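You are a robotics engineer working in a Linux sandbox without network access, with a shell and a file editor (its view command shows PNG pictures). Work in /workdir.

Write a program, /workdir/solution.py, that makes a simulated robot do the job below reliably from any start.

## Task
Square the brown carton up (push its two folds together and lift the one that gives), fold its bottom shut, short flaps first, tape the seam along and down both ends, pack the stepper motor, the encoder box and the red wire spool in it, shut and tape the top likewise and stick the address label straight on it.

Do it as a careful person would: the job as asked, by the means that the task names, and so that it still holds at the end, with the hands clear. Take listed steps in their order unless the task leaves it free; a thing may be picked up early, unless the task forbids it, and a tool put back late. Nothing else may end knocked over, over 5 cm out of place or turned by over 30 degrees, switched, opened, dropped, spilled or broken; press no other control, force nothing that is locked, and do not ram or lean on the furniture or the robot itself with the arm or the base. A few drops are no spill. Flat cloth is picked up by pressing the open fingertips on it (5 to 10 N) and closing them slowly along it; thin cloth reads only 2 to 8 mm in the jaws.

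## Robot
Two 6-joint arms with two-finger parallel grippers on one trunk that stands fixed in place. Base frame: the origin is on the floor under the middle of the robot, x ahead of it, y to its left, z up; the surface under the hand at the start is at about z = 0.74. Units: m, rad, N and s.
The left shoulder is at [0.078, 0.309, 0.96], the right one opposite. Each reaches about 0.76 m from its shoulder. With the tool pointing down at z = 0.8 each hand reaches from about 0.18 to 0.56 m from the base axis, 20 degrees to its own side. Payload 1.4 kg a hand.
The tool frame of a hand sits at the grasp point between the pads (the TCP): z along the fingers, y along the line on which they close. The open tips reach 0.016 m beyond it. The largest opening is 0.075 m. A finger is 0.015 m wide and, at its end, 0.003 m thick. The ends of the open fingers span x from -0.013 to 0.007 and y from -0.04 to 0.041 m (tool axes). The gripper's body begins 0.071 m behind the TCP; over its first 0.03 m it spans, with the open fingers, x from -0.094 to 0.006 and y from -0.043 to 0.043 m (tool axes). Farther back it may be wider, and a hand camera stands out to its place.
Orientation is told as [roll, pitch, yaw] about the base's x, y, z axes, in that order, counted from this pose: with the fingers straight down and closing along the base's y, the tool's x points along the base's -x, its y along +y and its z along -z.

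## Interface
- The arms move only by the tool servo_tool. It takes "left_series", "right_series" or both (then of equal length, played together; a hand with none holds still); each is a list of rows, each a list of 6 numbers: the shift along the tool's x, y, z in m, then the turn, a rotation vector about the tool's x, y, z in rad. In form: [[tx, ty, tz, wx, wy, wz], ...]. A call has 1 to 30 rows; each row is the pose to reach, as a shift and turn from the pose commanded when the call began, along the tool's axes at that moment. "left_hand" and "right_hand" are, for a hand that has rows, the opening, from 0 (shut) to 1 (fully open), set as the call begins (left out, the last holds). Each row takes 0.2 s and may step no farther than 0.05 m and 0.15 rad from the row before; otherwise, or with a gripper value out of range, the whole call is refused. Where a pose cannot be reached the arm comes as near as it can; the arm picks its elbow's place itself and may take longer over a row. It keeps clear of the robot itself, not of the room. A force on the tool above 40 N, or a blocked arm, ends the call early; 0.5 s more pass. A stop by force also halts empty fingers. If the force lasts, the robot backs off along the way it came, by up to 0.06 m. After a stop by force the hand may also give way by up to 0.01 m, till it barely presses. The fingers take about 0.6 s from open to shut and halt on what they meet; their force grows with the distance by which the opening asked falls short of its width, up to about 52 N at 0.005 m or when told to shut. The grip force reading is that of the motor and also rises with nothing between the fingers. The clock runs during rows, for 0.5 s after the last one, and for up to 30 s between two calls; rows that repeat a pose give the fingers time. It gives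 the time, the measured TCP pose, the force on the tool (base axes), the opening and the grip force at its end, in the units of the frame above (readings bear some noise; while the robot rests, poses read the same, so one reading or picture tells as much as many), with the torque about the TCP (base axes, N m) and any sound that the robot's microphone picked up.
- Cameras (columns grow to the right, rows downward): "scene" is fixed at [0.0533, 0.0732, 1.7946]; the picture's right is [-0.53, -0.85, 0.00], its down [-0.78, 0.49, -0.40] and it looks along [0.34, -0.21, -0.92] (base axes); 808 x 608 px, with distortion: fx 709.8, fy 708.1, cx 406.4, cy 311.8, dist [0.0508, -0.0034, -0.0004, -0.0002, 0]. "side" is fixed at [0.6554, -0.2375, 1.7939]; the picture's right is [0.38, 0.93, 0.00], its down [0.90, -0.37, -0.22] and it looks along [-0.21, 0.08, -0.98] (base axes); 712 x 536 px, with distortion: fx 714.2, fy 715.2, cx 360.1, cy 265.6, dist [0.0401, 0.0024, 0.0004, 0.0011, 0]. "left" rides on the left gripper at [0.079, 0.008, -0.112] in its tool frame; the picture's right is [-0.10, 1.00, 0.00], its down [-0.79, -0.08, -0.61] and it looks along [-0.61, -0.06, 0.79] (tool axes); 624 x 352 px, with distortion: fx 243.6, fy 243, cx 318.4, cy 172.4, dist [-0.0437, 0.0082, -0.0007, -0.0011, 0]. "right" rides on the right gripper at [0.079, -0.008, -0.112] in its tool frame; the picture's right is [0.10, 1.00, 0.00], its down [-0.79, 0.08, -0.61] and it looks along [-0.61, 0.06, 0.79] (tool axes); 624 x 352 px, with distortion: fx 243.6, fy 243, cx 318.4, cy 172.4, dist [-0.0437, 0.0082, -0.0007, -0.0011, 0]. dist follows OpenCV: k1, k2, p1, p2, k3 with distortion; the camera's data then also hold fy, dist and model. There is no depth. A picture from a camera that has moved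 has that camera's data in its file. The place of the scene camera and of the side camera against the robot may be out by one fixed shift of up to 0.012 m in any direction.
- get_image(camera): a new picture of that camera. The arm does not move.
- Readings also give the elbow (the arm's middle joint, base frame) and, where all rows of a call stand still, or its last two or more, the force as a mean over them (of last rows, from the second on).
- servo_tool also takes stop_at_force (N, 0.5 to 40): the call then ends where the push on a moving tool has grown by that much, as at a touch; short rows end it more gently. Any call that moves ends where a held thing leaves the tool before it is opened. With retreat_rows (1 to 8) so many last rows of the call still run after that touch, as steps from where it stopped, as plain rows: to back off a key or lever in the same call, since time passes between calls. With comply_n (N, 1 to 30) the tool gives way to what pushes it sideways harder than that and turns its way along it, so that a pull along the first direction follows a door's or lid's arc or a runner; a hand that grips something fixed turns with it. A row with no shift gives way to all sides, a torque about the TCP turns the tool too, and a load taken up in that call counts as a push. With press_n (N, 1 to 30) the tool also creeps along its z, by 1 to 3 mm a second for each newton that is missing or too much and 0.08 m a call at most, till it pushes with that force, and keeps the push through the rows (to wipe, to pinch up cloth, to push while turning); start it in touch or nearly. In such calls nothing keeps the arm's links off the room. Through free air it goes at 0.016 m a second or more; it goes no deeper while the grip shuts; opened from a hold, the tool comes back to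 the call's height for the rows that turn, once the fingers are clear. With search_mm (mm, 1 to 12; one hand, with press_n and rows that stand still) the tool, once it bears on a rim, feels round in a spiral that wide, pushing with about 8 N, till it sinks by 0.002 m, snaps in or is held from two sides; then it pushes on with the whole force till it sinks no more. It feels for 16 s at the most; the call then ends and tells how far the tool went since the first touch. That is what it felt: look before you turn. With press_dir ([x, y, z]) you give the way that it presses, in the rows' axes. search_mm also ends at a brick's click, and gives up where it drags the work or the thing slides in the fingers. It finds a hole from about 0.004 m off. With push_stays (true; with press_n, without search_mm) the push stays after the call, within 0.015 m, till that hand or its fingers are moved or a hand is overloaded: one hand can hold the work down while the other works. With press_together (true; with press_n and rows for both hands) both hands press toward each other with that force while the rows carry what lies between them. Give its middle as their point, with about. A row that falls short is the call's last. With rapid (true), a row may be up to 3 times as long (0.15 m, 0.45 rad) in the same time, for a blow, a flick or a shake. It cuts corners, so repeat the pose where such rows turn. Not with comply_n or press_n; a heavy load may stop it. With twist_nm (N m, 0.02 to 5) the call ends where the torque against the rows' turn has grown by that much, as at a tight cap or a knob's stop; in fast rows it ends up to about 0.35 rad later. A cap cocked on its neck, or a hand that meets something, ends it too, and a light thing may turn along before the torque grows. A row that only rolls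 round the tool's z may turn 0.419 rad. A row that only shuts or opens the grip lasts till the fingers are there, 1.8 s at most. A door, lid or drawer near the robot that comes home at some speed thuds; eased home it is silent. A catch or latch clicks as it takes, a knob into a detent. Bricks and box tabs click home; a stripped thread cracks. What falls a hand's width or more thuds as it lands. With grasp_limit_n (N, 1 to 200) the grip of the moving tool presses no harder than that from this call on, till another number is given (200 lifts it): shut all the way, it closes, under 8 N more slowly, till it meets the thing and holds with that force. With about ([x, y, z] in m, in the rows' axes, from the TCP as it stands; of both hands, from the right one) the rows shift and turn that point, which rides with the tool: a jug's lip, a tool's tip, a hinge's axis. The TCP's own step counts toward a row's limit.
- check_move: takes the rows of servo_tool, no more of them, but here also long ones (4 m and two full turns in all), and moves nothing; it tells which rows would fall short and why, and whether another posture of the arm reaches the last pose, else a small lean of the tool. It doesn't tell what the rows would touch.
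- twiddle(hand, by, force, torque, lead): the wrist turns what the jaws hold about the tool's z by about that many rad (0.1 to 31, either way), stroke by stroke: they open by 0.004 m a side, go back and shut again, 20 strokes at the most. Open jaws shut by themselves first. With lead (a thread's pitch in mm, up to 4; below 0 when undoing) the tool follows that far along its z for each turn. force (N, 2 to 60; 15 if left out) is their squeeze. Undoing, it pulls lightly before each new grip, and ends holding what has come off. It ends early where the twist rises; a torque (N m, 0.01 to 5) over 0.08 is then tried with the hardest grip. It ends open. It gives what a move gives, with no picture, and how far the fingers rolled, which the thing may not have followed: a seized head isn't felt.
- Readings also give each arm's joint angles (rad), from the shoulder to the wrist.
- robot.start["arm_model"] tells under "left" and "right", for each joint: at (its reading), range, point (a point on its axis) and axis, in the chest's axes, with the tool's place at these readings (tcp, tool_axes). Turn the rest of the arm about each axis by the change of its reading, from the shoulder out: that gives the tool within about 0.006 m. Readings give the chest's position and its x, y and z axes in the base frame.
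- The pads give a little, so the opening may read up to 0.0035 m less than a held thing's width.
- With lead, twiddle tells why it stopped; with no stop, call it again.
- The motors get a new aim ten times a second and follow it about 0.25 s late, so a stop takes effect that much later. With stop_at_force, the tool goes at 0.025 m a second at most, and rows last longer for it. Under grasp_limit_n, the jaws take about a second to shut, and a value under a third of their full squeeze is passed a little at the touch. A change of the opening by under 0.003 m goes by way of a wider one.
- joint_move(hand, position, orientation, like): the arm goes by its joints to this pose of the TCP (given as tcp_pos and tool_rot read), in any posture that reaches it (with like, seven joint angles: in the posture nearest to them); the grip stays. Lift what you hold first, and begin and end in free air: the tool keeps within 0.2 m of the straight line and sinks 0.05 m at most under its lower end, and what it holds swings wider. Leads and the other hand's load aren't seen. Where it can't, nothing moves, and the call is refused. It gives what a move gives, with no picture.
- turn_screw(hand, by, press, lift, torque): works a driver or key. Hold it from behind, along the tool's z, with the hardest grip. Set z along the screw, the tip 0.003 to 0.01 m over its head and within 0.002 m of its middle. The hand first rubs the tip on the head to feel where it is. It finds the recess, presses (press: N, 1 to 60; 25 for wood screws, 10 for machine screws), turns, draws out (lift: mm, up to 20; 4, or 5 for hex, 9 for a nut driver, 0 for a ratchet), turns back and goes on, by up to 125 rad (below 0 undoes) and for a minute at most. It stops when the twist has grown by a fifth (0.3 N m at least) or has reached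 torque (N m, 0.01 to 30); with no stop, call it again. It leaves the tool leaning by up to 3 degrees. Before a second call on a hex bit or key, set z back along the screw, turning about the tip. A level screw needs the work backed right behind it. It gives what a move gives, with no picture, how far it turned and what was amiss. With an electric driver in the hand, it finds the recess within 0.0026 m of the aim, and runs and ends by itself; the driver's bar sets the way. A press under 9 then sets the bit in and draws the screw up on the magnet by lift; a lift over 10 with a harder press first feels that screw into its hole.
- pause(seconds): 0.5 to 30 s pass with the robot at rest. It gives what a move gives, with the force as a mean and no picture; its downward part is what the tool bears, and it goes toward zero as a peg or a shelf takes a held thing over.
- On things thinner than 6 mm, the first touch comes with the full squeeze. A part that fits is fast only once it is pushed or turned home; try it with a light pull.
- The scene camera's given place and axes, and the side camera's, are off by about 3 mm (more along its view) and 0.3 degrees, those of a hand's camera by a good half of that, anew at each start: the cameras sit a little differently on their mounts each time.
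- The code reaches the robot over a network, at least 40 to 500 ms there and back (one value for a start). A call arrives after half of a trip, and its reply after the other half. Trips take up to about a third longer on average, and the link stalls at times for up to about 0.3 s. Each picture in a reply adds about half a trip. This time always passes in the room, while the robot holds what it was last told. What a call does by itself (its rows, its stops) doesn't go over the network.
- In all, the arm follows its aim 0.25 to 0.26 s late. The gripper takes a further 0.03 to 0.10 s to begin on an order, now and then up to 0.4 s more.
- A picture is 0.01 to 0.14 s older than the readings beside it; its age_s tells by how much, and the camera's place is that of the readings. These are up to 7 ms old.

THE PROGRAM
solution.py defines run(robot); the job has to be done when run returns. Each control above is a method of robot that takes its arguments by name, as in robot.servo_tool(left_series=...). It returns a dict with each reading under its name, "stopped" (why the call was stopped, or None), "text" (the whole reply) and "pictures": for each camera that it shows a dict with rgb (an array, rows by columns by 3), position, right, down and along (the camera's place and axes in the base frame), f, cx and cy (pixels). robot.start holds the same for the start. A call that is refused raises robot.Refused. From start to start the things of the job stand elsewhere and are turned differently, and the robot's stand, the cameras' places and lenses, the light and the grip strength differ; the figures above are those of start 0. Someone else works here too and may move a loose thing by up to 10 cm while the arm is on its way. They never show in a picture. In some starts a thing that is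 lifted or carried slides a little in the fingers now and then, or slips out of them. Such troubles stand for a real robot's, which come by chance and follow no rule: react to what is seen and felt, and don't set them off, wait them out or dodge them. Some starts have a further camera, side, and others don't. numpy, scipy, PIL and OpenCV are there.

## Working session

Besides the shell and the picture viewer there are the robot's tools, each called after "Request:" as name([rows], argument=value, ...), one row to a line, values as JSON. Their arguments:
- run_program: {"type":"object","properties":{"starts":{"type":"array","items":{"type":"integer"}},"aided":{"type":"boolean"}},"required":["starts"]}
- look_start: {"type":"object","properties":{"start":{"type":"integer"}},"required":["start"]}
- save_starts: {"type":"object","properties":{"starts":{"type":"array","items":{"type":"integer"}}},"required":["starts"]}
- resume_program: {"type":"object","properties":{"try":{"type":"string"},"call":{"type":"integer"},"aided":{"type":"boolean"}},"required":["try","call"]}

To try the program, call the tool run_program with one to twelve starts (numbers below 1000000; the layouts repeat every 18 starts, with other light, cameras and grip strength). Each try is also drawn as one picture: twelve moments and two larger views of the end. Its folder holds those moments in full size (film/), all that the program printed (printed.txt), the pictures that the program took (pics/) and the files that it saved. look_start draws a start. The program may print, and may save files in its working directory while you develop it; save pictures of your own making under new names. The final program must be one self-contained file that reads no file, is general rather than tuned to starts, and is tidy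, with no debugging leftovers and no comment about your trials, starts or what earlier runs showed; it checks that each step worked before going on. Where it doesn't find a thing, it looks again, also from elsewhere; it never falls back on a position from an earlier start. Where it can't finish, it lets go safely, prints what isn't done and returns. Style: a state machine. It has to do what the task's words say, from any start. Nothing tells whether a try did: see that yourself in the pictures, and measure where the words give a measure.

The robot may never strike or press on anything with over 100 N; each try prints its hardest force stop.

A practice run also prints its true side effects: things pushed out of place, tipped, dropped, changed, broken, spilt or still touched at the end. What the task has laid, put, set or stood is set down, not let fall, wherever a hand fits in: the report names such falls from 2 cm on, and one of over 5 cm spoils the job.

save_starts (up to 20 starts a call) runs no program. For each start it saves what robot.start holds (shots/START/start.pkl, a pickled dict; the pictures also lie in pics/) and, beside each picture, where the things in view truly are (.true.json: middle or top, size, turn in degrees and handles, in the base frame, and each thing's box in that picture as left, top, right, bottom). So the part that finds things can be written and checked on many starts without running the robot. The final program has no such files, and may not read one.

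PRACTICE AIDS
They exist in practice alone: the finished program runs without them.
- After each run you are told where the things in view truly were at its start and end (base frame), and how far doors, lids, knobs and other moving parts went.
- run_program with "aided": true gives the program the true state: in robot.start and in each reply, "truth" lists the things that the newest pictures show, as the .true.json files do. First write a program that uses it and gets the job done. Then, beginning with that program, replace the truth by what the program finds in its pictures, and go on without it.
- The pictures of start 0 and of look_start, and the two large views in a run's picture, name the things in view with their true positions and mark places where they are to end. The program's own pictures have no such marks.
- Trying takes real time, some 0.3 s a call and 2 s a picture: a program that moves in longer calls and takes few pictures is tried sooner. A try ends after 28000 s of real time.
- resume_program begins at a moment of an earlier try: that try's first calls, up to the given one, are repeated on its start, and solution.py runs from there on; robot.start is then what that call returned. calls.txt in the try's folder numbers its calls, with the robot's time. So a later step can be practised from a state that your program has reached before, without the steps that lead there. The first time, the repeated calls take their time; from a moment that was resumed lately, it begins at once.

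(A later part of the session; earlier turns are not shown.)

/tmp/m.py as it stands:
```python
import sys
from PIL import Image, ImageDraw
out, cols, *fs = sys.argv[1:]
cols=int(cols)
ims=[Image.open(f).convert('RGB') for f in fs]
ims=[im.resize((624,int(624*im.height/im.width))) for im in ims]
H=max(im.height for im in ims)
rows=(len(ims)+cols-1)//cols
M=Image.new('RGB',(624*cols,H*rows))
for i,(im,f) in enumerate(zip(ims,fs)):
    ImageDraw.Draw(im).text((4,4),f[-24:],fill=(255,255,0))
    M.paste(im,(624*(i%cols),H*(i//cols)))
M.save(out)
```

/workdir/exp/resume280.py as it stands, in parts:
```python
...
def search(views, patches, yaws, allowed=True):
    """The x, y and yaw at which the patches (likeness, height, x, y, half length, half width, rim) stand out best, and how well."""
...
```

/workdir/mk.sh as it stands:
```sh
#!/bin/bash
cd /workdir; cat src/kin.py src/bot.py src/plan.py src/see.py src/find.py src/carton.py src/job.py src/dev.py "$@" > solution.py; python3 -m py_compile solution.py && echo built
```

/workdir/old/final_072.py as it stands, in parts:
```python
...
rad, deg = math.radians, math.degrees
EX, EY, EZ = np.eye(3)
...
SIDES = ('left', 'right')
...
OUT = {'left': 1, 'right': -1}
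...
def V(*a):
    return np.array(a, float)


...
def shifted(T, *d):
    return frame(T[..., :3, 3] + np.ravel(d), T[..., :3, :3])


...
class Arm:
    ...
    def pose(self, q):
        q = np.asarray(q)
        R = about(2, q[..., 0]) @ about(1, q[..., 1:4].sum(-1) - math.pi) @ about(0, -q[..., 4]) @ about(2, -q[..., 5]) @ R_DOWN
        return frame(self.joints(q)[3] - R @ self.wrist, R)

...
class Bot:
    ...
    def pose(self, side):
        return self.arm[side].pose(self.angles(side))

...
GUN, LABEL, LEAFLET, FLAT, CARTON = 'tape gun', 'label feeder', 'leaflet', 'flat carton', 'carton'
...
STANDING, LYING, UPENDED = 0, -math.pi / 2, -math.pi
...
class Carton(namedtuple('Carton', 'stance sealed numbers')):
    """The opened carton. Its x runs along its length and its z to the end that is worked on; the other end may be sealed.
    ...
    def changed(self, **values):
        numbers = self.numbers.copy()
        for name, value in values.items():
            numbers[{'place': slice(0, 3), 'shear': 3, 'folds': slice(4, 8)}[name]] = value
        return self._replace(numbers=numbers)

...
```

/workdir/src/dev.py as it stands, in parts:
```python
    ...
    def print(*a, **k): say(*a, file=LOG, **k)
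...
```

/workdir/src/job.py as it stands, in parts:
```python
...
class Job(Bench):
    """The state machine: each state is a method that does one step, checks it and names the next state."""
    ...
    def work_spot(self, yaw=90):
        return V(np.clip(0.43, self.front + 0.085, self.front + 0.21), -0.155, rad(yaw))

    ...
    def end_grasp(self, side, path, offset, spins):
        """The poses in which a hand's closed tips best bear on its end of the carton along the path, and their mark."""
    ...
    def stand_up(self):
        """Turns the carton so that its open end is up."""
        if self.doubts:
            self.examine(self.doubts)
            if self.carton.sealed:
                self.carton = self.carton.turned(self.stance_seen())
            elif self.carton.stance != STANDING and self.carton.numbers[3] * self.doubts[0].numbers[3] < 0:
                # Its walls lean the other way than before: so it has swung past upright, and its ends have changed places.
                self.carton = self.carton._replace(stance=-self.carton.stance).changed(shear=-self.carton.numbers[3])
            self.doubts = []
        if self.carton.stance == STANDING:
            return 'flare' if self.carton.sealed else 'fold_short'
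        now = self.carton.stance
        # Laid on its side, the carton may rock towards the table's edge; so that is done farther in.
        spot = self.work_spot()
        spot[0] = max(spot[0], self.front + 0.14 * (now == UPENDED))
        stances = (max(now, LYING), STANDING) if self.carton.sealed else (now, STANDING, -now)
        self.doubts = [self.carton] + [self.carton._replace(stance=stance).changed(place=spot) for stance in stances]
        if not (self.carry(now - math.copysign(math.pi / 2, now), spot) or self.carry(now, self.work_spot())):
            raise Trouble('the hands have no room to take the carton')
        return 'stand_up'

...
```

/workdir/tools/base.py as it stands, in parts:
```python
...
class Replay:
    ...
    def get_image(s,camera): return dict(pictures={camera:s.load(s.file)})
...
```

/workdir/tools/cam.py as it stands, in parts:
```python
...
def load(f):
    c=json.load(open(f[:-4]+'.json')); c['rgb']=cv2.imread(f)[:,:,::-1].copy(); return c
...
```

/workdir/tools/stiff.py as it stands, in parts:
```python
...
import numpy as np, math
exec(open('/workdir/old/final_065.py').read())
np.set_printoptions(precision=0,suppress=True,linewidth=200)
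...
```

Request:
resume_program(try="069_start280", call=97, aided=true)

```text
start 280: the program ran to its end; ended at 191 s after 5 calls; force stops 0; side effects: spares carton left bottom is still touched; spares carton right bottom is still touched; picture: runs/076_start280/film.png
truly, at the start (base frame, m): brown carton middle [0.45, -0.11, 0.742], turned -90.0 degrees; stepper motor middle [0.615, 0.005, 0.77], turned -65.0 degrees; brown carton inside top [0.41, -0.11, 0.823], turned -90.0 degrees; encoder box middle [0.308, 0.22, 0.762], turned 65.0 degrees; red wire spool middle [0.505, 0.165, 0.759], turned 92.0 degrees; address label middle [0.575, 0.145, 0.815], turned -90.0 degrees; brown carton front bottom flap middle [0.364, -0.11, 0.742], turned to 0.0 degrees (shut 90.0, open 0.0); brown carton left bottom flap middle [0.368, -0.08, 0.748], turned to 0.0 degrees (shut 90.0, open 0.0); brown carton back bottom flap middle [0.364, -0.27, 0.751], turned to 0.0 degrees (shut 90.0, open 0.0); brown carton left wall middle [0.45, -0.08, 0.748], turned to 2.0 degrees (shut 90.0, open 0.0); brown carton right bottom flap middle [0.368, -0.3, 0.745], turned to -0.0 degrees (shut 90.0, open 0.0); brown carton back wall middle [0.45, -0.27, 0.751], turned to 178.0 degrees (shut 90.0, open 0.0); brown carton right wall middle [0.45, -0.3, 0.745], turned to 2.0 degrees (shut 90.0, open 0.0); brown carton left top flap middle [0.532, -0.08, 0.748], turned to 0.0 degrees (shut 90.0, open 0.0); brown carton front top flap middle [0.536, -0.11, 0.742], turned to 0.0 degrees (shut 90.0, open 0.0); brown carton back top flap middle [0.536, -0.27, 0.751], turned to 0.0 degrees (shut 90.0, open 0.0)
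truly, at the end (base frame, m): brown carton middle [0.361, -0.141, 0.947], turned -78.0 degrees; stepper motor middle [0.387, 0.181, 0.77], turned -75.0 degrees; brown carton inside top [0.445, -0.119, 0.923], turned -78.0 degrees; encoder box middle [0.308, 0.22, 0.762], turned 65.0 degrees; red wire spool middle [0.507, 0.175, 0.759], turned 89.0 degrees; address label middle [0.575, 0.145, 0.815], turned -90.0 degrees; brown carton left bottom flap middle [0.452, -0.05, 0.969], turned to -0.0 degrees (shut 90.0, open 0.0); brown carton left wall middle [0.397, -0.056, 0.908], turned to 58.9 degrees (shut 90.0, open 0.0); brown carton right wall middle [0.443, -0.273, 0.885], turned to 58.9 degrees (shut 90.0, open 0.0); brown carton right bottom flap middle [0.498, -0.268, 0.946], turned to 0.0 degrees (shut 90.0, open 0.0); brown carton front bottom flap middle [0.418, -0.135, 1.011], turned to 0.3 degrees (shut 90.0, open 0.0); brown carton left top flap middle [0.342, -0.061, 0.846], turned to -0.0 degrees (shut 90.0, open 0.0); brown carton right top flap middle [0.388, -0.278, 0.824], turned to -0.0 degrees (shut 90.0, open 0.0); brown carton back wall middle [0.479, -0.188, 0.845], turned to 121.1 degrees (shut 90.0, open 0.0); brown carton back bottom flap middle [0.536, -0.182, 0.909], turned to -0.0 degrees (shut 90.0, open 0.0); brown carton front top flap middle [0.303, -0.146, 0.883], turned to 0.1 degrees (shut 90.0, open 0.0)
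truly, parts that move: brown carton front bottom flap turns from 90 (shut) to 0 (open) degrees: 0 at the start, 0 to 0.3 on the way, 0.3 at the end; brown carton left bottom flap turns from 90 (shut) to 0 (open) degrees: 0 at the start, 0 to 0 on the way, -0 at the end; brown carton back bottom flap turns from 90 (shut) to 0 (open) degrees: 0 at the start, 0 to 0 on the way, -0 at the end; brown carton left wall turns from 90 (shut) to 0 (open) degrees: 2 at the start, 2 to 135 on the way, 58.9 at the end; brown carton right bottom flap turns from 90 (shut) to 0 (open) degrees: -0 at the start, -0 to -0 on the way, 0 at the end; brown carton back wall turns from 90 (shut) to 0 (open) degrees: 178 at the start, 45 to 178 on the way, 121.1 at the end; brown carton right wall turns from 90 (shut) to 0 (open) degrees: 2 at the start, 2 to 135 on the way, 58.9 at the end; brown carton left top flap turns from 90 (shut) to 0 (open) degrees: 0 at the start, 0 to 0 on the way, -0 at the end
tilt 44.0 [ 0.395 -0.057  0.897] [0.4191, -0.0328, 0.9333] [0.4447, -0.2799, 0.9418]
tilt 44.0 [ 0.395 -0.057  0.898] [0.4192, -0.0325, 0.9355] [0.4441, -0.2793, 0.9437]
tilt 42.0 [ 0.397 -0.056  0.908] [0.4195, -0.0328, 0.9484] [0.4436, -0.278, 0.9521]
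```

```bash
cd /workdir; python3 - <<'E'
import glob,re
for s in (289,290):
    L=[l.split() for l in open('runs/073_start%d/calls.txt'%s) if l[0].isdigit()]
    im=[i for i,l in enumerate(L) if l[3]=='get_image']
    for a,b in list(zip(im,im[1:])):
        if b-a>38: print(s,L[a][0],L[b][0],' '.join('%.1f'%(float(L[i][1])-float(L[i-1][1])) for i in range(a+14,b-6)))
out=[]
for f in sorted(glob.glob('runs/0[3-6]*/log.txt')):
    t=open(f).read()
    m=re.search(r'== #\d+ t=\d+ stand_up\n.*?carried.*?\|l (\d+),.*?\|r (\d+),.*?fit \S* ?carton.*?C(\d+),-?\d+,(\d+)',t,re.S)
    if m and 'square_up' in t[:m.start()]: out.append((int(m[3])+82-(int(m[1])+int(m[2]))//2) if int(m[4])<875 else 'L')
print(out)
E
```

```text
289 220 260 2.7 3.8 2.2 2.6 2.5 2.8 2.4 1.6 1.8 1.3 3.6 1.6 1.4 1.3 2.0 1.6 5.8 2.1 7.4 2.6
289 489 534 2.7 2.4 2.4 2.6 2.6 2.7 2.4 1.6 1.7 1.2 1.2 1.2 3.6 2.1 1.6 1.4 2.0 1.6 1.6 1.7 1.6 6.4 1.9 7.3 1.5
289 547 591 2.7 2.3 2.4 2.4 2.6 2.8 2.3 1.6 1.9 1.2 1.1 3.6 2.4 1.6 1.3 2.0 1.6 1.6 1.6 1.7 6.4 2.0 7.2 1.2
289 604 649 2.7 2.6 2.2 2.6 2.5 2.8 2.4 1.7 1.7 1.2 1.2 1.2 3.6 2.1 1.8 1.4 2.0 1.5 1.6 1.6 1.6 6.4 2.0 7.2 1.2
289 662 707 2.8 2.4 2.4 2.3 2.6 2.8 2.4 1.6 1.7 1.2 1.2 1.2 3.6 2.1 1.6 1.4 2.0 1.6 1.6 1.5 1.6 6.4 2.0 7.2 1.2
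289 720 765 2.7 2.4 2.4 2.4 2.5 2.8 2.4 1.6 1.8 1.1 1.2 1.2 3.6 1.9 1.9 1.6 2.0 1.5 1.6 1.6 1.6 6.4 1.9 7.3 1.3
290 193 233 2.2 2.2 1.8 2.1 2.2 2.2 1.9 1.2 1.4 0.7 2.9 1.2 0.9 1.0 1.6 1.1 5.4 1.8 6.9 1.6
290 382 422 2.2 2.2 1.7 2.2 2.2 2.1 2.0 1.2 1.3 0.8 0.8 2.9 1.2 1.0 1.0 1.6 5.4 1.8 6.8 1.0
[28, -31, 15, -30, -36, 102, 94, 84, -20, 40, 11, 78, 41, 18, 16, 4, -1, 12, -3, -16, 11, 11, -9, 5, -10, -6, 8, -5, -6, 3, -13, 9, 17, -9, -6, 11, 14, -1, 8, -1, 3, 7, -2, -36, 3, -17, 4, 1, 15, 6, -1, 6, 3, -1, 18, 14, 3, 5, -3, -20, -9, 1, -6, -5, 118, -16, 5, 6, -39, 3, 12, 14]
```

```bash
cd /workdir; python3 - <<'E'
s=open('src/job.py').read()
s=s.replace("""        # Laid on its side, the carton may rock towards the table's edge; so that is done farther in.
        spot = self.work_spot()
        spot[0] = max(spot[0], self.front + 0.14 * (now == UPENDED))
""","""        # Unless it comes down on its shut end, the carton may rock towards the table's edge; so that is done farther in.
        spot = self.work_spot()
        spot[0] = max(spot[0], self.front + 0.14 * (now == UPENDED or not self.carton.sealed))
""")
open('src/job.py','w').write(s)
E
cat > /tmp/reach.py <<'E'
import pickle,sys,glob
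sys.path.insert(0,'/workdir/old')
from final_072 import *
class R:
    Refused=Exception; start=pickle.load(open('/workdir/shots/8/start.pkl','rb'))
j=Job(R()); j.places={GUN:V(.594,-.511,rad(10)),LABEL:V(.703,.131,rad(-203)),LEAFLET:V(.76,-.21,0)}; j.front,j.left,j.right=.37,.33,-.63
for x0,x1 in ((.495,.455),(.495,.51),(.495,.53),(.45,.47)):
  for sh in (-12,0):
    st=Carton(LYING,False,np.r_[x0,-.15,rad(90),rad(sh),np.zeros(4)]); j.carton=st; shares=np.r_[np.linspace(0,1,9),1]; place=V(x1,-.155,rad(90))
    steps=[st._replace(stance=st.stance*(1-t)).changed(place=st.numbers[:3]+t*(place-st.numbers[:3]),shear=0) for t in shares]
    path=[shifted(s.pose(),0,0,.027*(0<k<9)) for k,s in enumerate(steps)]; askew=.008-.02*rad(sh)
    o=[j.end_grasp(s,path,V(0,-.002,.03)+OUT[s]*askew*EY,-st.stance*shares) for s in SIDES]
    print(x0,x1,sh,[(round(m,2),round(deg(math.acos(abs(w[0][1,2]))))) for w,m in o],flush=True)
E
(python3 /tmp/reach.py > /tmp/reach.txt 2>&1 &) ; grep -n "^X0" src/dev.py | cut -c1-200
cat > solution.py <<'E'
import numpy as np
def run(robot):
    print({k: np.round(v,3).tolist() for k, v in robot.start.items() if 'tcp' in k or 'rot' in k or k.endswith('t_force')}, [l for l in robot.start['text'].split('\n') if l.startswith('heard')])
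    r = robot.get_image(camera='scene')
    robot.get_image(camera='left'); robot.get_image(camera='right')
E
```

```text
67:X0 = [.22, .17, .22, .22, .32, .32, .27, .27, .37, .22, .27, .17, .27, .32, .22, .32, .27, .22]
```

Request:
resume_program(try="073_start289", call=516, aided=true)

```text
start 289: the program ran to its end; ended at 1215 s after 3 calls; force stops 0; side effects: spares carton front top is still touched; spares gun is still touched; spares gun does not stay where it was left; picture: runs/077_start289/film.png
truly, at the start (base frame, m): brown carton middle [0.359, -0.122, 0.742], turned -81.0 degrees; stepper motor middle [0.3, 0.215, 0.77], turned -160.0 degrees; brown carton inside top [0.32, -0.128, 0.823], turned -81.0 degrees; encoder box middle [0.247, 0.125, 0.762], turned 59.0 degrees; red wire spool middle [0.359, 0.117, 0.759], turned -27.0 degrees; address label middle [0.51, 0.14, 0.815], turned -104.0 degrees; brown carton left bottom flap middle [0.273, -0.105, 0.748], turned to 0.0 degrees (shut 90.0, open 0.0); brown carton left wall middle [0.354, -0.092, 0.748], turned to 2.0 degrees (shut 90.0, open 0.0); brown carton front bottom flap middle [0.274, -0.135, 0.742], turned to 0.0 degrees (shut 90.0, open 0.0); brown carton left top flap middle [0.436, -0.08, 0.748], turned to 0.0 degrees (shut 90.0, open 0.0); brown carton front top flap middle [0.444, -0.109, 0.742], turned to 0.0 degrees (shut 90.0, open 0.0); brown carton back bottom flap middle [0.298, -0.293, 0.751], turned to 0.0 degrees (shut 90.0, open 0.0); brown carton back wall middle [0.383, -0.28, 0.751], turned to 178.0 degrees (shut 90.0, open 0.0); brown carton back top flap middle [0.469, -0.267, 0.751], turned to 0.0 degrees (shut 90.0, open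 0.0); label feeder middle [0.545, 0.131, 0.777], turned -104.0 degrees; carton leaflet middle [0.7, -0.181, 0.873], turned -84.0 degrees
truly, at the end (base frame, m): brown carton middle [0.453, -0.116, 0.787], turned -58.0 degrees; stepper motor middle [0.342, -0.092, 0.777], turned -157.0 degrees; brown carton inside top [0.384, -0.16, 0.748], turned -58.0 degrees; encoder box middle [0.408, -0.218, 0.77], turned -50.0 degrees; red wire spool middle [0.372, -0.135, 0.766], turned 45.0 degrees; address label middle [0.51, 0.14, 0.815], turned -104.0 degrees; brown carton left top flap middle [0.346, -0.1, 0.829], turned to 90.0 degrees (shut 90.0, open 0.0); red tape gun middle [0.273, -0.005, 0.923], turned -60.0 degrees; brown carton left wall middle [0.324, -0.065, 0.787], turned to 89.9 degrees (shut 90.0, open 0.0); brown carton front top flap middle [0.418, -0.138, 0.833], turned to 90.3 degrees (shut 90.0, open 0.0); brown carton left bottom flap middle [0.346, -0.1, 0.745], turned to 89.7 degrees (shut 90.0, open 0.0); brown carton front bottom flap middle [0.418, -0.138, 0.742], turned to 90.0 degrees (shut 90.0, open 0.0); brown carton back top flap middle [0.349, -0.182, 0.833], turned to 90.2 degrees (shut 90.0, open 0.0); brown carton back bottom flap middle [0.349, -0.182, 0.742], turned to 90.0 degrees (shut 90.0, open 0.0); brown carton right top flap middle [0.421, -0.22, 0.829], turned to 90.0 degrees (shut 90.0, open 0.0); brown carton back wall middle [0.314, -0.203, 0.787], turned to 90.1 degrees (shut 90.0, open 0.0)
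truly, parts that move: brown carton left bottom flap turns from 90 (shut) to 0 (open) degrees: 0 at the start, 0 to 129 on the way, 89.7 at the end; brown carton left wall turns from 90 (shut) to 0 (open) degrees: 2 at the start, 2 to 135 on the way, 89.9 at the end; brown carton front bottom flap turns from 90 (shut) to 0 (open) degrees: 0 at the start, 0 to 90.3 on the way, 90 at the end; brown carton left top flap turns from 90 (shut) to 0 (open) degrees: 0 at the start, -78.6 to 118.2 on the way, 90 at the end; brown carton front top flap turns from 90 (shut) to 0 (open) degrees: 0 at the start, -10.7 to 90.3 on the way, 90.3 at the end; brown carton back bottom flap turns from 90 (shut) to 0 (open) degrees: 0 at the start, 0 to 90.3 on the way, 90 at the end; brown carton back wall turns from 90 (shut) to 0 (open) degrees: 178 at the start, 45 to 178 on the way, 90.1 at the end; brown carton back top flap turns from 90 (shut) to 0 (open) degrees: 0 at the start, -1.1 to 90.3 on the way, 90.2 at the end
{'left_tcp_pos': [0.384, -0.049, 0.847], 'left_tool_rot': [-1.021, -0.78, -0.571], 'left_force': [0.9, 0.1, 15.6], 'right_tcp_pos': [0.255, 0.052, 0.924], 'right_tool_rot': [-1.52, -0.079, 1.63], 'right_force': [-0.5, -1.6, 0.4]} []
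```

```bash
cd /workdir; cat /tmp/reach.txt; python3 final.py; diff old/final_072.py solution.py; D=$(ls -d runs/077_start289); ls $D/pics $D/film | tr '\n' ' '; python3 /tmp/m.py v/a.png 2 $(ls $D/pics/*left.png | tail -1) $(ls $D/pics/*right.png | tail -1) $(ls $D/film/*.png | tail -2)
```

```text
0.495 0.455 -12 [(np.float64(0.77), 15), (np.float64(0.8), 25)]
0.495 0.455 0 [(np.float64(0.71), 15), (np.float64(0.8), 25)]
0.495 0.51 -12 [(np.float64(0.72), 15), (np.float64(0.73), 25)]
0.495 0.51 0 [(np.float64(0.71), 15), (np.float64(0.77), 25)]
0.495 0.53 -12 [(np.float64(0.71), 15), (np.float64(0.9), 25)]
0.495 0.53 0 [(np.float64(0.71), 15), (np.float64(0.9), 25)]
0.45 0.47 -12 [(np.float64(0.75), 15), (np.float64(0.77), 25)]
0.45 0.47 0 [(np.float64(0.71), 15), (np.float64(0.78), 25)]
undefined set()
2329 lines, longest 167 over 150: 15
1841c1841
<         # Laid on its side, the carton may rock towards the table's edge; so that is done farther in.
---
>         # Unless it comes down on its shut end, the carton may rock towards the table's edge; so that is done farther in.
1843c1843
<         spot[0] = max(spot[0], self.front + 0.14 * (now == UPENDED))
---
>         spot[0] = max(spot[0], self.front + 0.14 * (now == UPENDED or not self.carton.sealed))
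runs/077_start289/film: 00_0s.png 01_39s.png 02_94s.png 03_141s.png 04_200s.png 05_286s.png 06_447s.png 07_618s.png 08_764s.png 09_894s.png 10_1104s.png 11_1215s.png  runs/077_start289/pics: 576_scene.json 576_scene.png 577_left.json 577_left.png 578_right.json 578_right.png 
```

View /workdir/v/a.png

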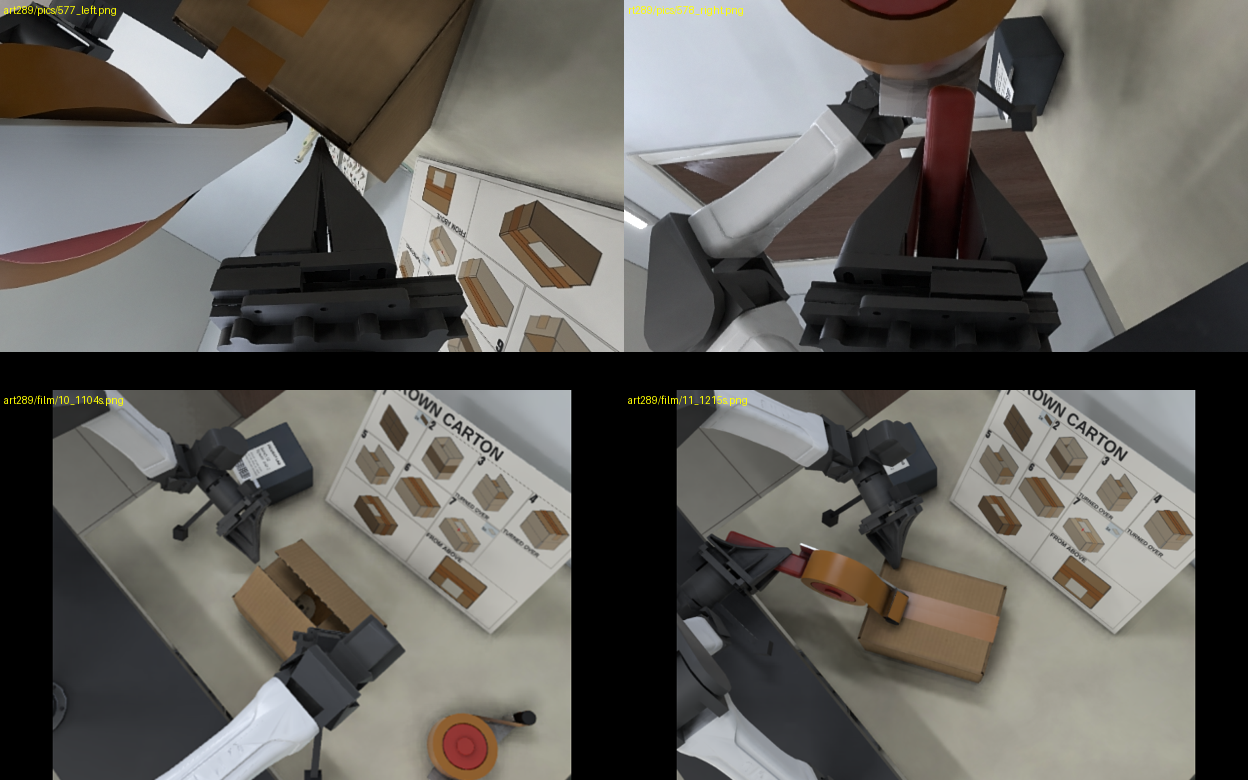

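```bash
cd /workdir; cp solution.py old/final_078.py; python3 -m py_compile solution.py && tail -3 solution.py
```

```text
def run(robot):
    Job(robot).work()
```

Request:
run_program(starts=[299,300,301,302,303,304,305,306,307,314])

```text
start 299: the program ran to its end; ended at 1152 s after 551 calls; force stops 0; side effects: none; picture: runs/078_start299/film.png
truly, at the start (base frame, m): brown carton middle [0.315, -0.195, 0.742], turned 0.0 degrees; stepper motor middle [0.415, -0.026, 0.77], turned 58.0 degrees; brown carton inside top [0.315, -0.235, 0.823], turned 0.0 degrees; encoder box middle [0.273, 0.139, 0.762], turned -104.0 degrees; red wire spool middle [0.32, 0.009, 0.759], turned -23.0 degrees; address label middle [0.483, 0.118, 0.815], turned -77.0 degrees; brown carton left wall middle [0.285, -0.195, 0.748], turned to 2.0 degrees (shut 90.0, open 0.0); brown carton left bottom flap middle [0.284, -0.277, 0.748], turned to 0.0 degrees (shut 90.0, open 0.0); brown carton front bottom flap middle [0.314, -0.282, 0.742], turned to 0.1 degrees (shut 90.0, open 0.0); brown carton left top flap middle [0.286, -0.113, 0.748], turned to 0.0 degrees (shut 90.0, open 0.0); brown carton front top flap middle [0.316, -0.109, 0.742], turned to 0.0 degrees (shut 90.0, open 0.0); brown carton back wall middle [0.475, -0.197, 0.751], turned to 178.0 degrees (shut 90.0, open 0.0); brown carton back bottom flap middle [0.474, -0.283, 0.751], turned to 0.0 degrees (shut 90.0, open 0.0); brown carton back top flap middle [0.476, -0.11, 0.751], turned to 0.0 degrees (shut 90.0, open 0.0); brown carton right bottom flap middle [0.504, -0.279, 0.745], turned to 0.0 degrees (shut 90.0, open 0.0); brown carton right top flap middle [0.506, -0.114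, 0.745], turned to 0.3 degrees (shut 90.0, open 0.0)
truly, at the end (base frame, m): brown carton middle [0.455, -0.112, 0.787], turned -61.0 degrees; stepper motor middle [0.352, -0.088, 0.777], turned 108.0 degrees; brown carton inside top [0.383, -0.152, 0.748], turned -61.0 degrees; encoder box middle [0.414, -0.217, 0.77], turned -51.0 degrees; red wire spool middle [0.38, -0.144, 0.764], turned 168.0 degrees; address label middle [0.408, -0.116, 0.835], turned -151.0 degrees; red tape gun middle [0.399, -0.569, 0.769], turned 10.0 degrees; brown carton right top flap middle [0.418, -0.217, 0.829], turned to 89.8 degrees (shut 90.0, open 0.0); brown carton right wall middle [0.439, -0.252, 0.787], turned to 87.6 degrees (shut 90.0, open 0.0); brown carton back wall middle [0.315, -0.197, 0.787], turned to 92.4 degrees (shut 90.0, open 0.0); brown carton back top flap middle [0.351, -0.177, 0.833], turned to 89.9 degrees (shut 90.0, open 0.0); brown carton back bottom flap middle [0.351, -0.177, 0.742], turned to 90.0 degrees (shut 90.0, open 0.0); brown carton front top flap middle [0.419, -0.132, 0.833], turned to 90.1 degrees (shut 90.0, open 0.0); brown carton left top flap middle [0.352, -0.092, 0.829], turned to 89.8 degrees (shut 90.0, open 0.0)
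truly, parts that move: brown carton left wall turns from 90 (shut) to 0 (open) degrees: 2 at the start, 2 to 135 on the way, 87.6 at the end; brown carton left bottom flap turns from 90 (shut) to 0 (open) degrees: 0 at the start, 0 to 134.1 on the way, 89.7 at the end; brown carton front bottom flap turns from 90 (shut) to 0 (open) degrees: 0.1 at the start, -1.5 to 90.3 on the way, 90 at the end; brown carton left top flap turns from 90 (shut) to 0 (open) degrees: 0 at the start, -76.7 to 116.6 on the way, 89.8 at the end; brown carton front top flap turns from 90 (shut) to 0 (open) degrees: 0 at the start, -2.7 to 90.3 on the way, 90.1 at the end; brown carton back wall turns from 90 (shut) to 0 (open) degrees: 178 at the start, 45 to 178 on the way, 92.4 at the end; brown carton back bottom flap turns from 90 (shut) to 0 (open) degrees: 0 at the start, -1.5 to 90.3 on the way, 90 at the end; brown carton back top flap turns from 90 (shut) to 0 (open) degrees: 0 at the start, -0.5 to 90.3 on the way, 89.9 at the end
align: a move ended early: out of reach

start 300: the program ran to its end; ended at 925 s after 476 calls; force stops 0; side effects: none; picture: runs/078_start300/film.png
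truly, at the start (base frame, m): brown carton middle [0.402, -0.271, 0.742], turned -92.0 degrees; stepper motor middle [0.625, -0.116, 0.77], turned -54.0 degrees; brown carton inside top [0.363, -0.269, 0.823], turned -92.0 degrees; encoder box middle [0.34, 0.026, 0.762], turned -14.0 degrees; red wire spool middle [0.429, -0.054, 0.759], turned 79.0 degrees; address label middle [0.569, 0.0, 0.815], turned -69.0 degrees; brown carton left bottom flap middle [0.321, -0.238, 0.748], turned to 0.0 degrees (shut 90.0, open 0.0); brown carton front bottom flap middle [0.316, -0.268, 0.742], turned to 0.0 degrees (shut 90.0, open 0.0); brown carton left wall middle [0.403, -0.241, 0.748], turned to 2.0 degrees (shut 90.0, open 0.0); brown carton back bottom flap middle [0.311, -0.428, 0.751], turned to 0.0 degrees (shut 90.0, open 0.0); brown carton left top flap middle [0.486, -0.243, 0.748], turned to 0.0 degrees (shut 90.0, open 0.0); brown carton front top flap middle [0.489, -0.273, 0.742], turned to 0.0 degrees (shut 90.0, open 0.0); brown carton back wall middle [0.397, -0.431, 0.751], turned to 178.0 degrees (shut 90.0, open 0.0); brown carton right bottom flap middle [0.314, -0.458, 0.745], turned to -0.0 degrees (shut 90.0, open 0.0); brown carton right wall middle [0.396, -0.461, 0.745], turned to 2.0 degrees (shut 90.0, open 0.0); brown carton back top flap middle [0.484, -0.433, 0.751], turned to 0.0 degrees (shut 90.0, open 0.0)
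truly, at the end (base frame, m): brown carton middle [0.478, -0.207, 0.787], turned -71.0 degrees; stepper motor middle [0.379, -0.169, 0.777], turned 9.0 degrees; brown carton inside top [0.401, -0.233, 0.748], turned -71.0 degrees; encoder box middle [0.426, -0.299, 0.77], turned -62.0 degrees; red wire spool middle [0.392, -0.239, 0.762], turned -54.0 degrees; address label middle [0.434, -0.206, 0.835], turned -165.0 degrees; brown carton right top flap middle [0.423, -0.304, 0.829], turned to 89.9 degrees (shut 90.0, open 0.0); brown carton back top flap middle [0.364, -0.252, 0.833], turned to 90.0 degrees (shut 90.0, open 0.0); brown carton right wall middle [0.437, -0.342, 0.787], turned to 87.6 degrees (shut 90.0, open 0.0); brown carton back wall middle [0.325, -0.265, 0.787], turned to 92.4 degrees (shut 90.0, open 0.0); brown carton back bottom flap middle [0.364, -0.252, 0.742], turned to 90.0 degrees (shut 90.0, open 0.0); brown carton front top flap middle [0.44, -0.22, 0.833], turned to 90.2 degrees (shut 90.0, open 0.0); red tape gun middle [0.492, -0.672, 0.769], turned 14.0 degrees; brown carton left top flap middle [0.381, -0.168, 0.829], turned to 89.9 degrees (shut 90.0, open 0.0); brown carton front bottom flap middle [0.44, -0.22, 0.742], turned to 90.0 degrees (shut 90.0, open 0.0); brown carton left bottom flap middle [0.381, -0.168, 0.745], turned to 89.7 degrees (shut 90.0, open 0.0)
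truly, parts that move: brown carton left bottom flap turns from 90 (shut) to 0 (open) degrees: 0 at the start, 0 to 131.1 on the way, 89.7 at the end; brown carton front bottom flap turns from 90 (shut) to 0 (open) degrees: 0 at the start, 0 to 90.3 on the way, 90 at the end; brown carton left wall turns from 90 (shut) to 0 (open) degrees: 2 at the start, 2 to 135 on the way, 87.6 at the end; brown carton back bottom flap turns from 90 (shut) to 0 (open) degrees: 0 at the start, 0 to 90.3 on the way, 90 at the end; brown carton left top flap turns from 90 (shut) to 0 (open) degrees: 0 at the start, -77.5 to 115.2 on the way, 89.9 at the end; brown carton front top flap turns from 90 (shut) to 0 (open) degrees: 0 at the start, -3.8 to 90.3 on the way, 90.2 at the end; brown carton back wall turns from 90 (shut) to 0 (open) degrees: 178 at the start, 45 to 178 on the way, 92.4 at the end; brown carton right bottom flap turns from 90 (shut) to 0 (open) degrees: -0 at the start, -0 to 137.4 on the way, 89.7 at the end

start 301: the program ran to its end; ended at 1001 s after 493 calls; force stops 0; side effects: none; picture: runs/078_start301/film.png
truly, at the start (base frame, m): brown carton middle [0.411, -0.183, 0.742], turned -87.0 degrees; stepper motor middle [0.516, 0.013, 0.77], turned -65.0 degrees; brown carton inside top [0.371, -0.185, 0.823], turned -87.0 degrees; encoder box middle [0.559, 0.105, 0.762], turned 74.0 degrees; red wire spool middle [0.399, 0.015, 0.759], turned -20.0 degrees; address label middle [0.663, -0.031, 0.815], turned -88.0 degrees; brown carton front bottom flap middle [0.325, -0.188, 0.742], turned to 0.0 degrees (shut 90.0, open 0.0); brown carton back bottom flap middle [0.334, -0.348, 0.751], turned to 0.0 degrees (shut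 90.0, open 0.0); brown carton left bottom flap middle [0.327, -0.158, 0.748], turned to 0.0 degrees (shut 90.0, open 0.0); brown carton right bottom flap middle [0.34, -0.377, 0.745], turned to -0.0 degrees (shut 90.0, open 0.0); brown carton back wall middle [0.421, -0.342, 0.751], turned to 178.0 degrees (shut 90.0, open 0.0); brown carton left wall middle [0.409, -0.153, 0.748], turned to 2.0 degrees (shut 90.0, open 0.0); brown carton right wall middle [0.422, -0.373, 0.745], turned to 2.0 degrees (shut 90.0, open 0.0); brown carton left top flap middle [0.491, -0.148, 0.748], turned to 0.0 degrees (shut 90.0, open 0.0); brown carton front top flap middle [0.497, -0.178, 0.742], turned to 0.0 degrees (shut 90.0, open 0.0); brown carton back top flap middle [0.507, -0.337, 0.751], turned to 0.0 degrees (shut 90.0, open 0.0)
truly, at the end (base frame, m): brown carton middle [0.468, -0.192, 0.787], turned -56.0 degrees; stepper motor middle [0.362, -0.177, 0.777], turned 20.0 degrees; brown carton inside top [0.4, -0.237, 0.748], turned -56.0 degrees; encoder box middle [0.437, -0.302, 0.77], turned 130.0 degrees; red wire spool middle [0.397, -0.232, 0.764], turned 124.0 degrees; address label middle [0.42, -0.194, 0.835], turned -146.0 degrees; brown carton back top flap middle [0.37, -0.266, 0.833], turned to 89.9 degrees (shut 90.0, open 0.0); brown carton back wall middle [0.336, -0.288, 0.787], turned to 92.4 degrees (shut 90.0, open 0.0); brown carton right top flap middle [0.44, -0.3, 0.829], turned to 89.9 degrees (shut 90.0, open 0.0); brown carton right wall middle [0.464, -0.333, 0.787], turned to 87.6 degrees (shut 90.0, open 0.0); brown carton back bottom flap middle [0.37, -0.266, 0.742], turned to 90.0 degrees (shut 90.0, open 0.0); brown carton front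 top flap middle [0.434, -0.215, 0.833], turned to 90.2 degrees (shut 90.0, open 0.0); brown carton left top flap middle [0.364, -0.18, 0.829], turned to 89.9 degrees (shut 90.0, open 0.0); red tape gun middle [0.544, -0.613, 0.769], turned 18.0 degrees; brown carton left wall middle [0.34, -0.147, 0.787], turned to 87.6 degrees (shut 90.0, open 0.0); brown carton left bottom flap middle [0.364, -0.18, 0.745], turned to 89.7 degrees (shut 90.0, open 0.0)
truly, parts that move: brown carton front bottom flap turns from 90 (shut) to 0 (open) degrees: 0 at the start, 0 to 90.3 on the way, 90 at the end; brown carton back bottom flap turns from 90 (shut) to 0 (open) degrees: 0 at the start, 0 to 90.3 on the way, 90 at the end; brown carton left bottom flap turns from 90 (shut) to 0 (open) degrees: 0 at the start, 0 to 130.6 on the way, 89.7 at the end; brown carton right bottom flap turns from 90 (shut) to 0 (open) degrees: -0 at the start, -0 to 138.5 on the way, 89.7 at the end; brown carton back wall turns from 90 (shut) to 0 (open) degrees: 178 at the start, 45 to 178 on the way, 92.4 at the end; brown carton left wall turns from 90 (shut) to 0 (open) degrees: 2 at the start, 2 to 135 on the way, 87.6 at the end; brown carton right wall turns from 90 (shut) to 0 (open) degrees: 2 at the start, 2 to 135 on the way, 87.6 at the end; brown carton left top flap turns from 90 (shut) to 0 (open) degrees: 0 at the start, -72.9 to 117.1 on the way, 89.9 at the end

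start 302: the program ran to its end; ended at 1027 s after 515 calls; force stops 0; side effects: none; picture: runs/078_start302/film.png
truly, at the start (base frame, m): brown carton middle [0.404, -0.212, 0.742], turned -76.0 degrees; stepper motor middle [0.295, -0.048, 0.77], turned -112.0 degrees; brown carton inside top [0.366, -0.222, 0.823], turned -76.0 degrees; encoder box middle [0.304, 0.111, 0.762], turned -91.0 degrees; red wire spool middle [0.437, 0.042, 0.759], turned 90.0 degrees; address label middle [0.542, 0.061, 0.815], turned -74.0 degrees; brown carton left bottom flap middle [0.317, -0.203, 0.748], turned to 0.0 degrees (shut 90.0, open 0.0); brown carton front bottom flap middle [0.321, -0.233, 0.742], turned to 0.0 degrees (shut 90.0, open 0.0); brown carton left wall middle [0.397, -0.183, 0.748], turned to 2.0 degrees (shut 90.0, open 0.0); brown carton back bottom flap middle [0.359, -0.388, 0.751], turned to 0.0 degrees (shut 90.0, open 0.0); brown carton right bottom flap middle [0.37, -0.417, 0.745], turned to -0.0 degrees (shut 90.0, open 0.0); brown carton back wall middle [0.443, -0.368, 0.751], turned to 178.0 degrees (shut 90.0, open 0.0); brown carton left top flap middle [0.477, -0.163, 0.748], turned to 0.0 degrees (shut 90.0, open 0.0); brown carton right wall middle [0.45, -0.397, 0.745], turned to 2.0 degrees (shut 90.0, open 0.0); brown carton front top flap middle [0.488, -0.192, 0.742], turned to 0.0 degrees (shut 90.0, open 0.0); brown carton back top flap middle [0.527, -0.347, 0.751], turned to 0.0 degrees (shut 90.0, open 0.0)
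truly, at the end (base frame, m): brown carton middle [0.496, -0.115, 0.787], turned -56.0 degrees; stepper motor middle [0.39, -0.097, 0.777], turned 23.0 degrees; brown carton inside top [0.428, -0.16, 0.748], turned -56.0 degrees; encoder box middle [0.459, -0.222, 0.77], turned -47.0 degrees; red wire spool middle [0.423, -0.155, 0.764], turned 44.0 degrees; address label middle [0.45, -0.12, 0.835], turned -149.0 degrees; red tape gun middle [0.448, -0.616, 0.769], turned 11.0 degrees; brown carton back wall middle [0.363, -0.211, 0.787], turned to 92.4 degrees (shut 90.0, open 0.0); brown carton back top flap middle [0.397, -0.188, 0.833], turned to 90.0 degrees (shut 90.0, open 0.0); brown carton right top flap middle [0.468, -0.223, 0.829], turned to 90.0 degrees (shut 90.0, open 0.0); brown carton right wall middle [0.491, -0.256, 0.787], turned to 87.6 degrees (shut 90.0, open 0.0); brown carton back bottom flap middle [0.397, -0.188, 0.742], turned to 90.0 degrees (shut 90.0, open 0.0); brown carton front top flap middle [0.462, -0.137, 0.833], turned to 90.2 degrees (shut 90.0, open 0.0); brown carton left top flap middle [0.392, -0.103, 0.829], turned to 90.0 degrees (shut 90.0, open 0.0)
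truly, parts that move: brown carton left bottom flap turns from 90 (shut) to 0 (open) degrees: 0 at the start, 0 to 135.1 on the way, 89.7 at the end; brown carton front bottom flap turns from 90 (shut) to 0 (open) degrees: 0 at the start, 0 to 90.3 on the way, 90 at the end; brown carton left wall turns from 90 (shut) to 0 (open) degrees: 2 at the start, 2 to 135 on the way, 87.6 at the end; brown carton back bottom flap turns from 90 (shut) to 0 (open) degrees: 0 at the start, 0 to 90.3 on the way, 90 at the end; brown carton right bottom flap turns from 90 (shut) to 0 (open) degrees: -0 at the start, -0 to 138.1 on the way, 89.7 at the end; brown carton back wall turns from 90 (shut) to 0 (open) degrees: 178 at the start, 45 to 178 on the way, 92.4 at the end; brown carton left top flap turns from 90 (shut) to 0 (open) degrees: 0 at the start, -73.5 to 118.3 on the way, 90 at the end; brown carton right wall turns from 90 (shut) to 0 (open) degrees: 2 at the start, 2 to 135 on the way, 87.6 at the end
pack: the red wire spool was not gripped

start 303: the program ran to its end; ended at 681 s after 376 calls; force stops 0; side effects: none; picture: runs/078_start303/film.png
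truly, at the start (base frame, m): brown carton middle [0.423, -0.206, 0.742], turned -78.0 degrees; stepper motor middle [0.668, -0.087, 0.77], turned 90.0 degrees; brown carton inside top [0.385, -0.215, 0.823], turned -78.0 degrees; encoder box middle [0.528, -0.013, 0.762], turned -158.0 degrees; red wire spool middle [0.417, 0.067, 0.759], turned -119.0 degrees; address label middle [0.63, 0.05, 0.815], turned -76.0 degrees; brown carton left bottom flap middle [0.336, -0.194, 0.748], turned to 0.0 degrees (shut 90.0, open 0.0); brown carton front bottom flap middle [0.339, -0.224, 0.742], turned to 0.0 degrees (shut 90.0, open 0.0); brown carton left wall middle [0.417, -0.177, 0.748], turned to 2.0 degrees (shut 90.0, open 0.0); brown carton back bottom flap middle [0.371, -0.381, 0.751], turned to 0.0 degrees (shut 90.0, open 0.0); brown carton right bottom flap middle [0.381, -0.409, 0.745], turned to -0.0 degrees (shut 90.0, open 0.0); brown carton back wall middle [0.456, -0.363, 0.751], turned to 178.0 degrees (shut 90.0, open 0.0); brown carton left top flap middle [0.498, -0.16, 0.748], turned to 0.0 degrees (shut 90.0, open 0.0); brown carton right wall middle [0.462, -0.393, 0.745], turned to 2.0 degrees (shut 90.0, open 0.0); brown carton front top flap middle [0.508, -0.189, 0.742], turned to 0.0 degrees (shut 90.0, open 0.0); brown carton back top flap middle [0.54, -0.345, 0.751], turned to 0.0 degrees (shut 90.0, open 0.0)
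truly, at the end (base frame, m): brown carton middle [0.365, -0.204, 0.866], turned -53.0 degrees; stepper motor middle [0.668, -0.087, 0.77], turned 90.0 degrees; brown carton inside top [0.43, -0.154, 0.906], turned -53.0 degrees; encoder box middle [0.363, 0.122, 0.762], turned 164.0 degrees; red wire spool middle [0.415, 0.076, 0.759], turned -111.0 degrees; address label middle [0.63, 0.05, 0.815], turned -76.0 degrees; brown carton front bottom flap middle [0.39, -0.184, 0.937], turned to 51.6 degrees (shut 90.0, open 0.0); brown carton right bottom flap middle [0.473, -0.211, 0.91], turned to 87.2 degrees (shut 90.0, open 0.0); brown carton right wall middle [0.498, -0.243, 0.866], turned to 89.9 degrees (shut 90.0, open 0.0); brown carton front top flap middle [0.365, -0.203, 0.78], turned to 0.5 degrees (shut 90.0, open 0.0); brown carton right top flap middle [0.498, -0.243, 0.784], turned to -0.0 degrees (shut 90.0, open 0.0); red tape gun middle [0.619, -0.598, 0.767], turned 132.0 degrees; brown carton left bottom flap middle [0.387, -0.097, 0.91], turned to 87.3 degrees (shut 90.0, open 0.0); brown carton back bottom flap middle [0.47, -0.124, 0.938], turned to 50.5 degrees (shut 90.0, open 0.0)
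truly, parts that move: brown carton left bottom flap turns from 90 (shut) to 0 (open) degrees: 0 at the start, 0 to 131.1 on the way, 87.3 at the end; brown carton front bottom flap turns from 90 (shut) to 0 (open) degrees: 0 at the start, 0 to 90.3 on the way, 51.6 at the end; brown carton left wall turns from 90 (shut) to 0 (open) degrees: 2 at the start, 2 to 135 on the way, 89.9 at the end; brown carton back bottom flap turns from 90 (shut) to 0 (open) degrees: 0 at the start, -0.2 to 90.3 on the way, 50.5 at the end; brown carton right bottom flap turns from 90 (shut) to 0 (open) degrees: -0 at the start, -0 to 136.4 on the way, 87.2 at the end; brown carton back wall turns from 90 (shut) to 0 (open) degrees: 178 at the start, 45 to 178 on the way, 90.1 at the end; brown carton left top flap turns from 90 (shut) to 0 (open) degrees: 0 at the start, 0 to 0 on the way, -0 at the end; brown carton right wall turns from 90 (shut) to 0 (open) degrees: 2 at the start, 2 to 135 on the way, 89.9 at the end
tape: a move ended early: stopped in row 28 (right hand): the held thing left the tool; the commanded pose is now the measured one
fetch_gun: the tape gun is not to be made out
fetch_gun: the tape gun is not to be made out
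fetch_gun: the tape gun is not to be made out
fetch_gun: the tape gun is not to be made out
fetch_gun: the tape gun is not to be made out
fetch_gun: the tape gun is not to be made out
fetch_gun: the tape gun is not to be made out
fetch_gun: the tape gun is not to be made out
fetch_gun: the tape gun is not to be made out
fetch_gun: the tape gun is not to be made out
fetch_gun: the tape gun is not to be made out
fetch_gun: the tape gun is not to be made out
take_gun: the tape gun is not to be seen
take_gun: the tape gun is not to be seen
take_gun: the tape gun is not to be seen
take_gun: the tape gun is not to be seen
take_gun: the tape gun is not to be seen
take_gun: the tape gun is not to be seen
take_gun: the tape gun is not to be seen
Not done: the step "take gun", and all that follows it.

start 304: the program ran to its end; ended at 1158 s after 544 calls; force stops 1, the hardest at 40 N; side effects: none; picture: runs/078_start304/film.png
truly, at the start (base frame, m): brown carton middle [0.563, -0.174, 0.742], turned -110.0 degrees; stepper motor middle [0.453, 0.028, 0.77], turned 120.0 degrees; brown carton inside top [0.526, -0.161, 0.823], turned -110.0 degrees; encoder box middle [0.33, -0.117, 0.762], turned -124.0 degrees; red wire spool middle [0.346, 0.133, 0.759], turned 93.0 degrees; address label middle [0.58, 0.056, 0.815], turned -61.0 degrees; brown carton back bottom flap middle [0.428, -0.295, 0.751], turned to 0.0 degrees (shut 90.0, open 0.0); brown carton right bottom flap middle [0.422, -0.325, 0.745], turned to -0.0 degrees (shut 90.0, open 0.0); brown carton front bottom flap middle [0.482, -0.145, 0.742], turned to 0.0 degrees (shut 90.0, open 0.0); brown carton back wall middle [0.509, -0.324, 0.751], turned to 178.0 degrees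 (shut 90.0, open 0.0); brown carton left bottom flap middle [0.496, -0.118, 0.748], turned to 0.0 degrees (shut 90.0, open 0.0); label feeder middle [0.611, 0.073, 0.777], turned -61.0 degrees; brown carton left wall middle [0.574, -0.146, 0.748], turned to 2.0 degrees (shut 90.0, open 0.0); brown carton back top flap middle [0.591, -0.354, 0.751], turned to 0.0 degrees (shut 90.0, open 0.0); brown carton front top flap middle [0.645, -0.203, 0.742], turned to 0.0 degrees (shut 90.0, open 0.0); brown carton left top flap middle [0.651, -0.174, 0.748], turned to 0.0 degrees (shut 90.0, open 0.0)
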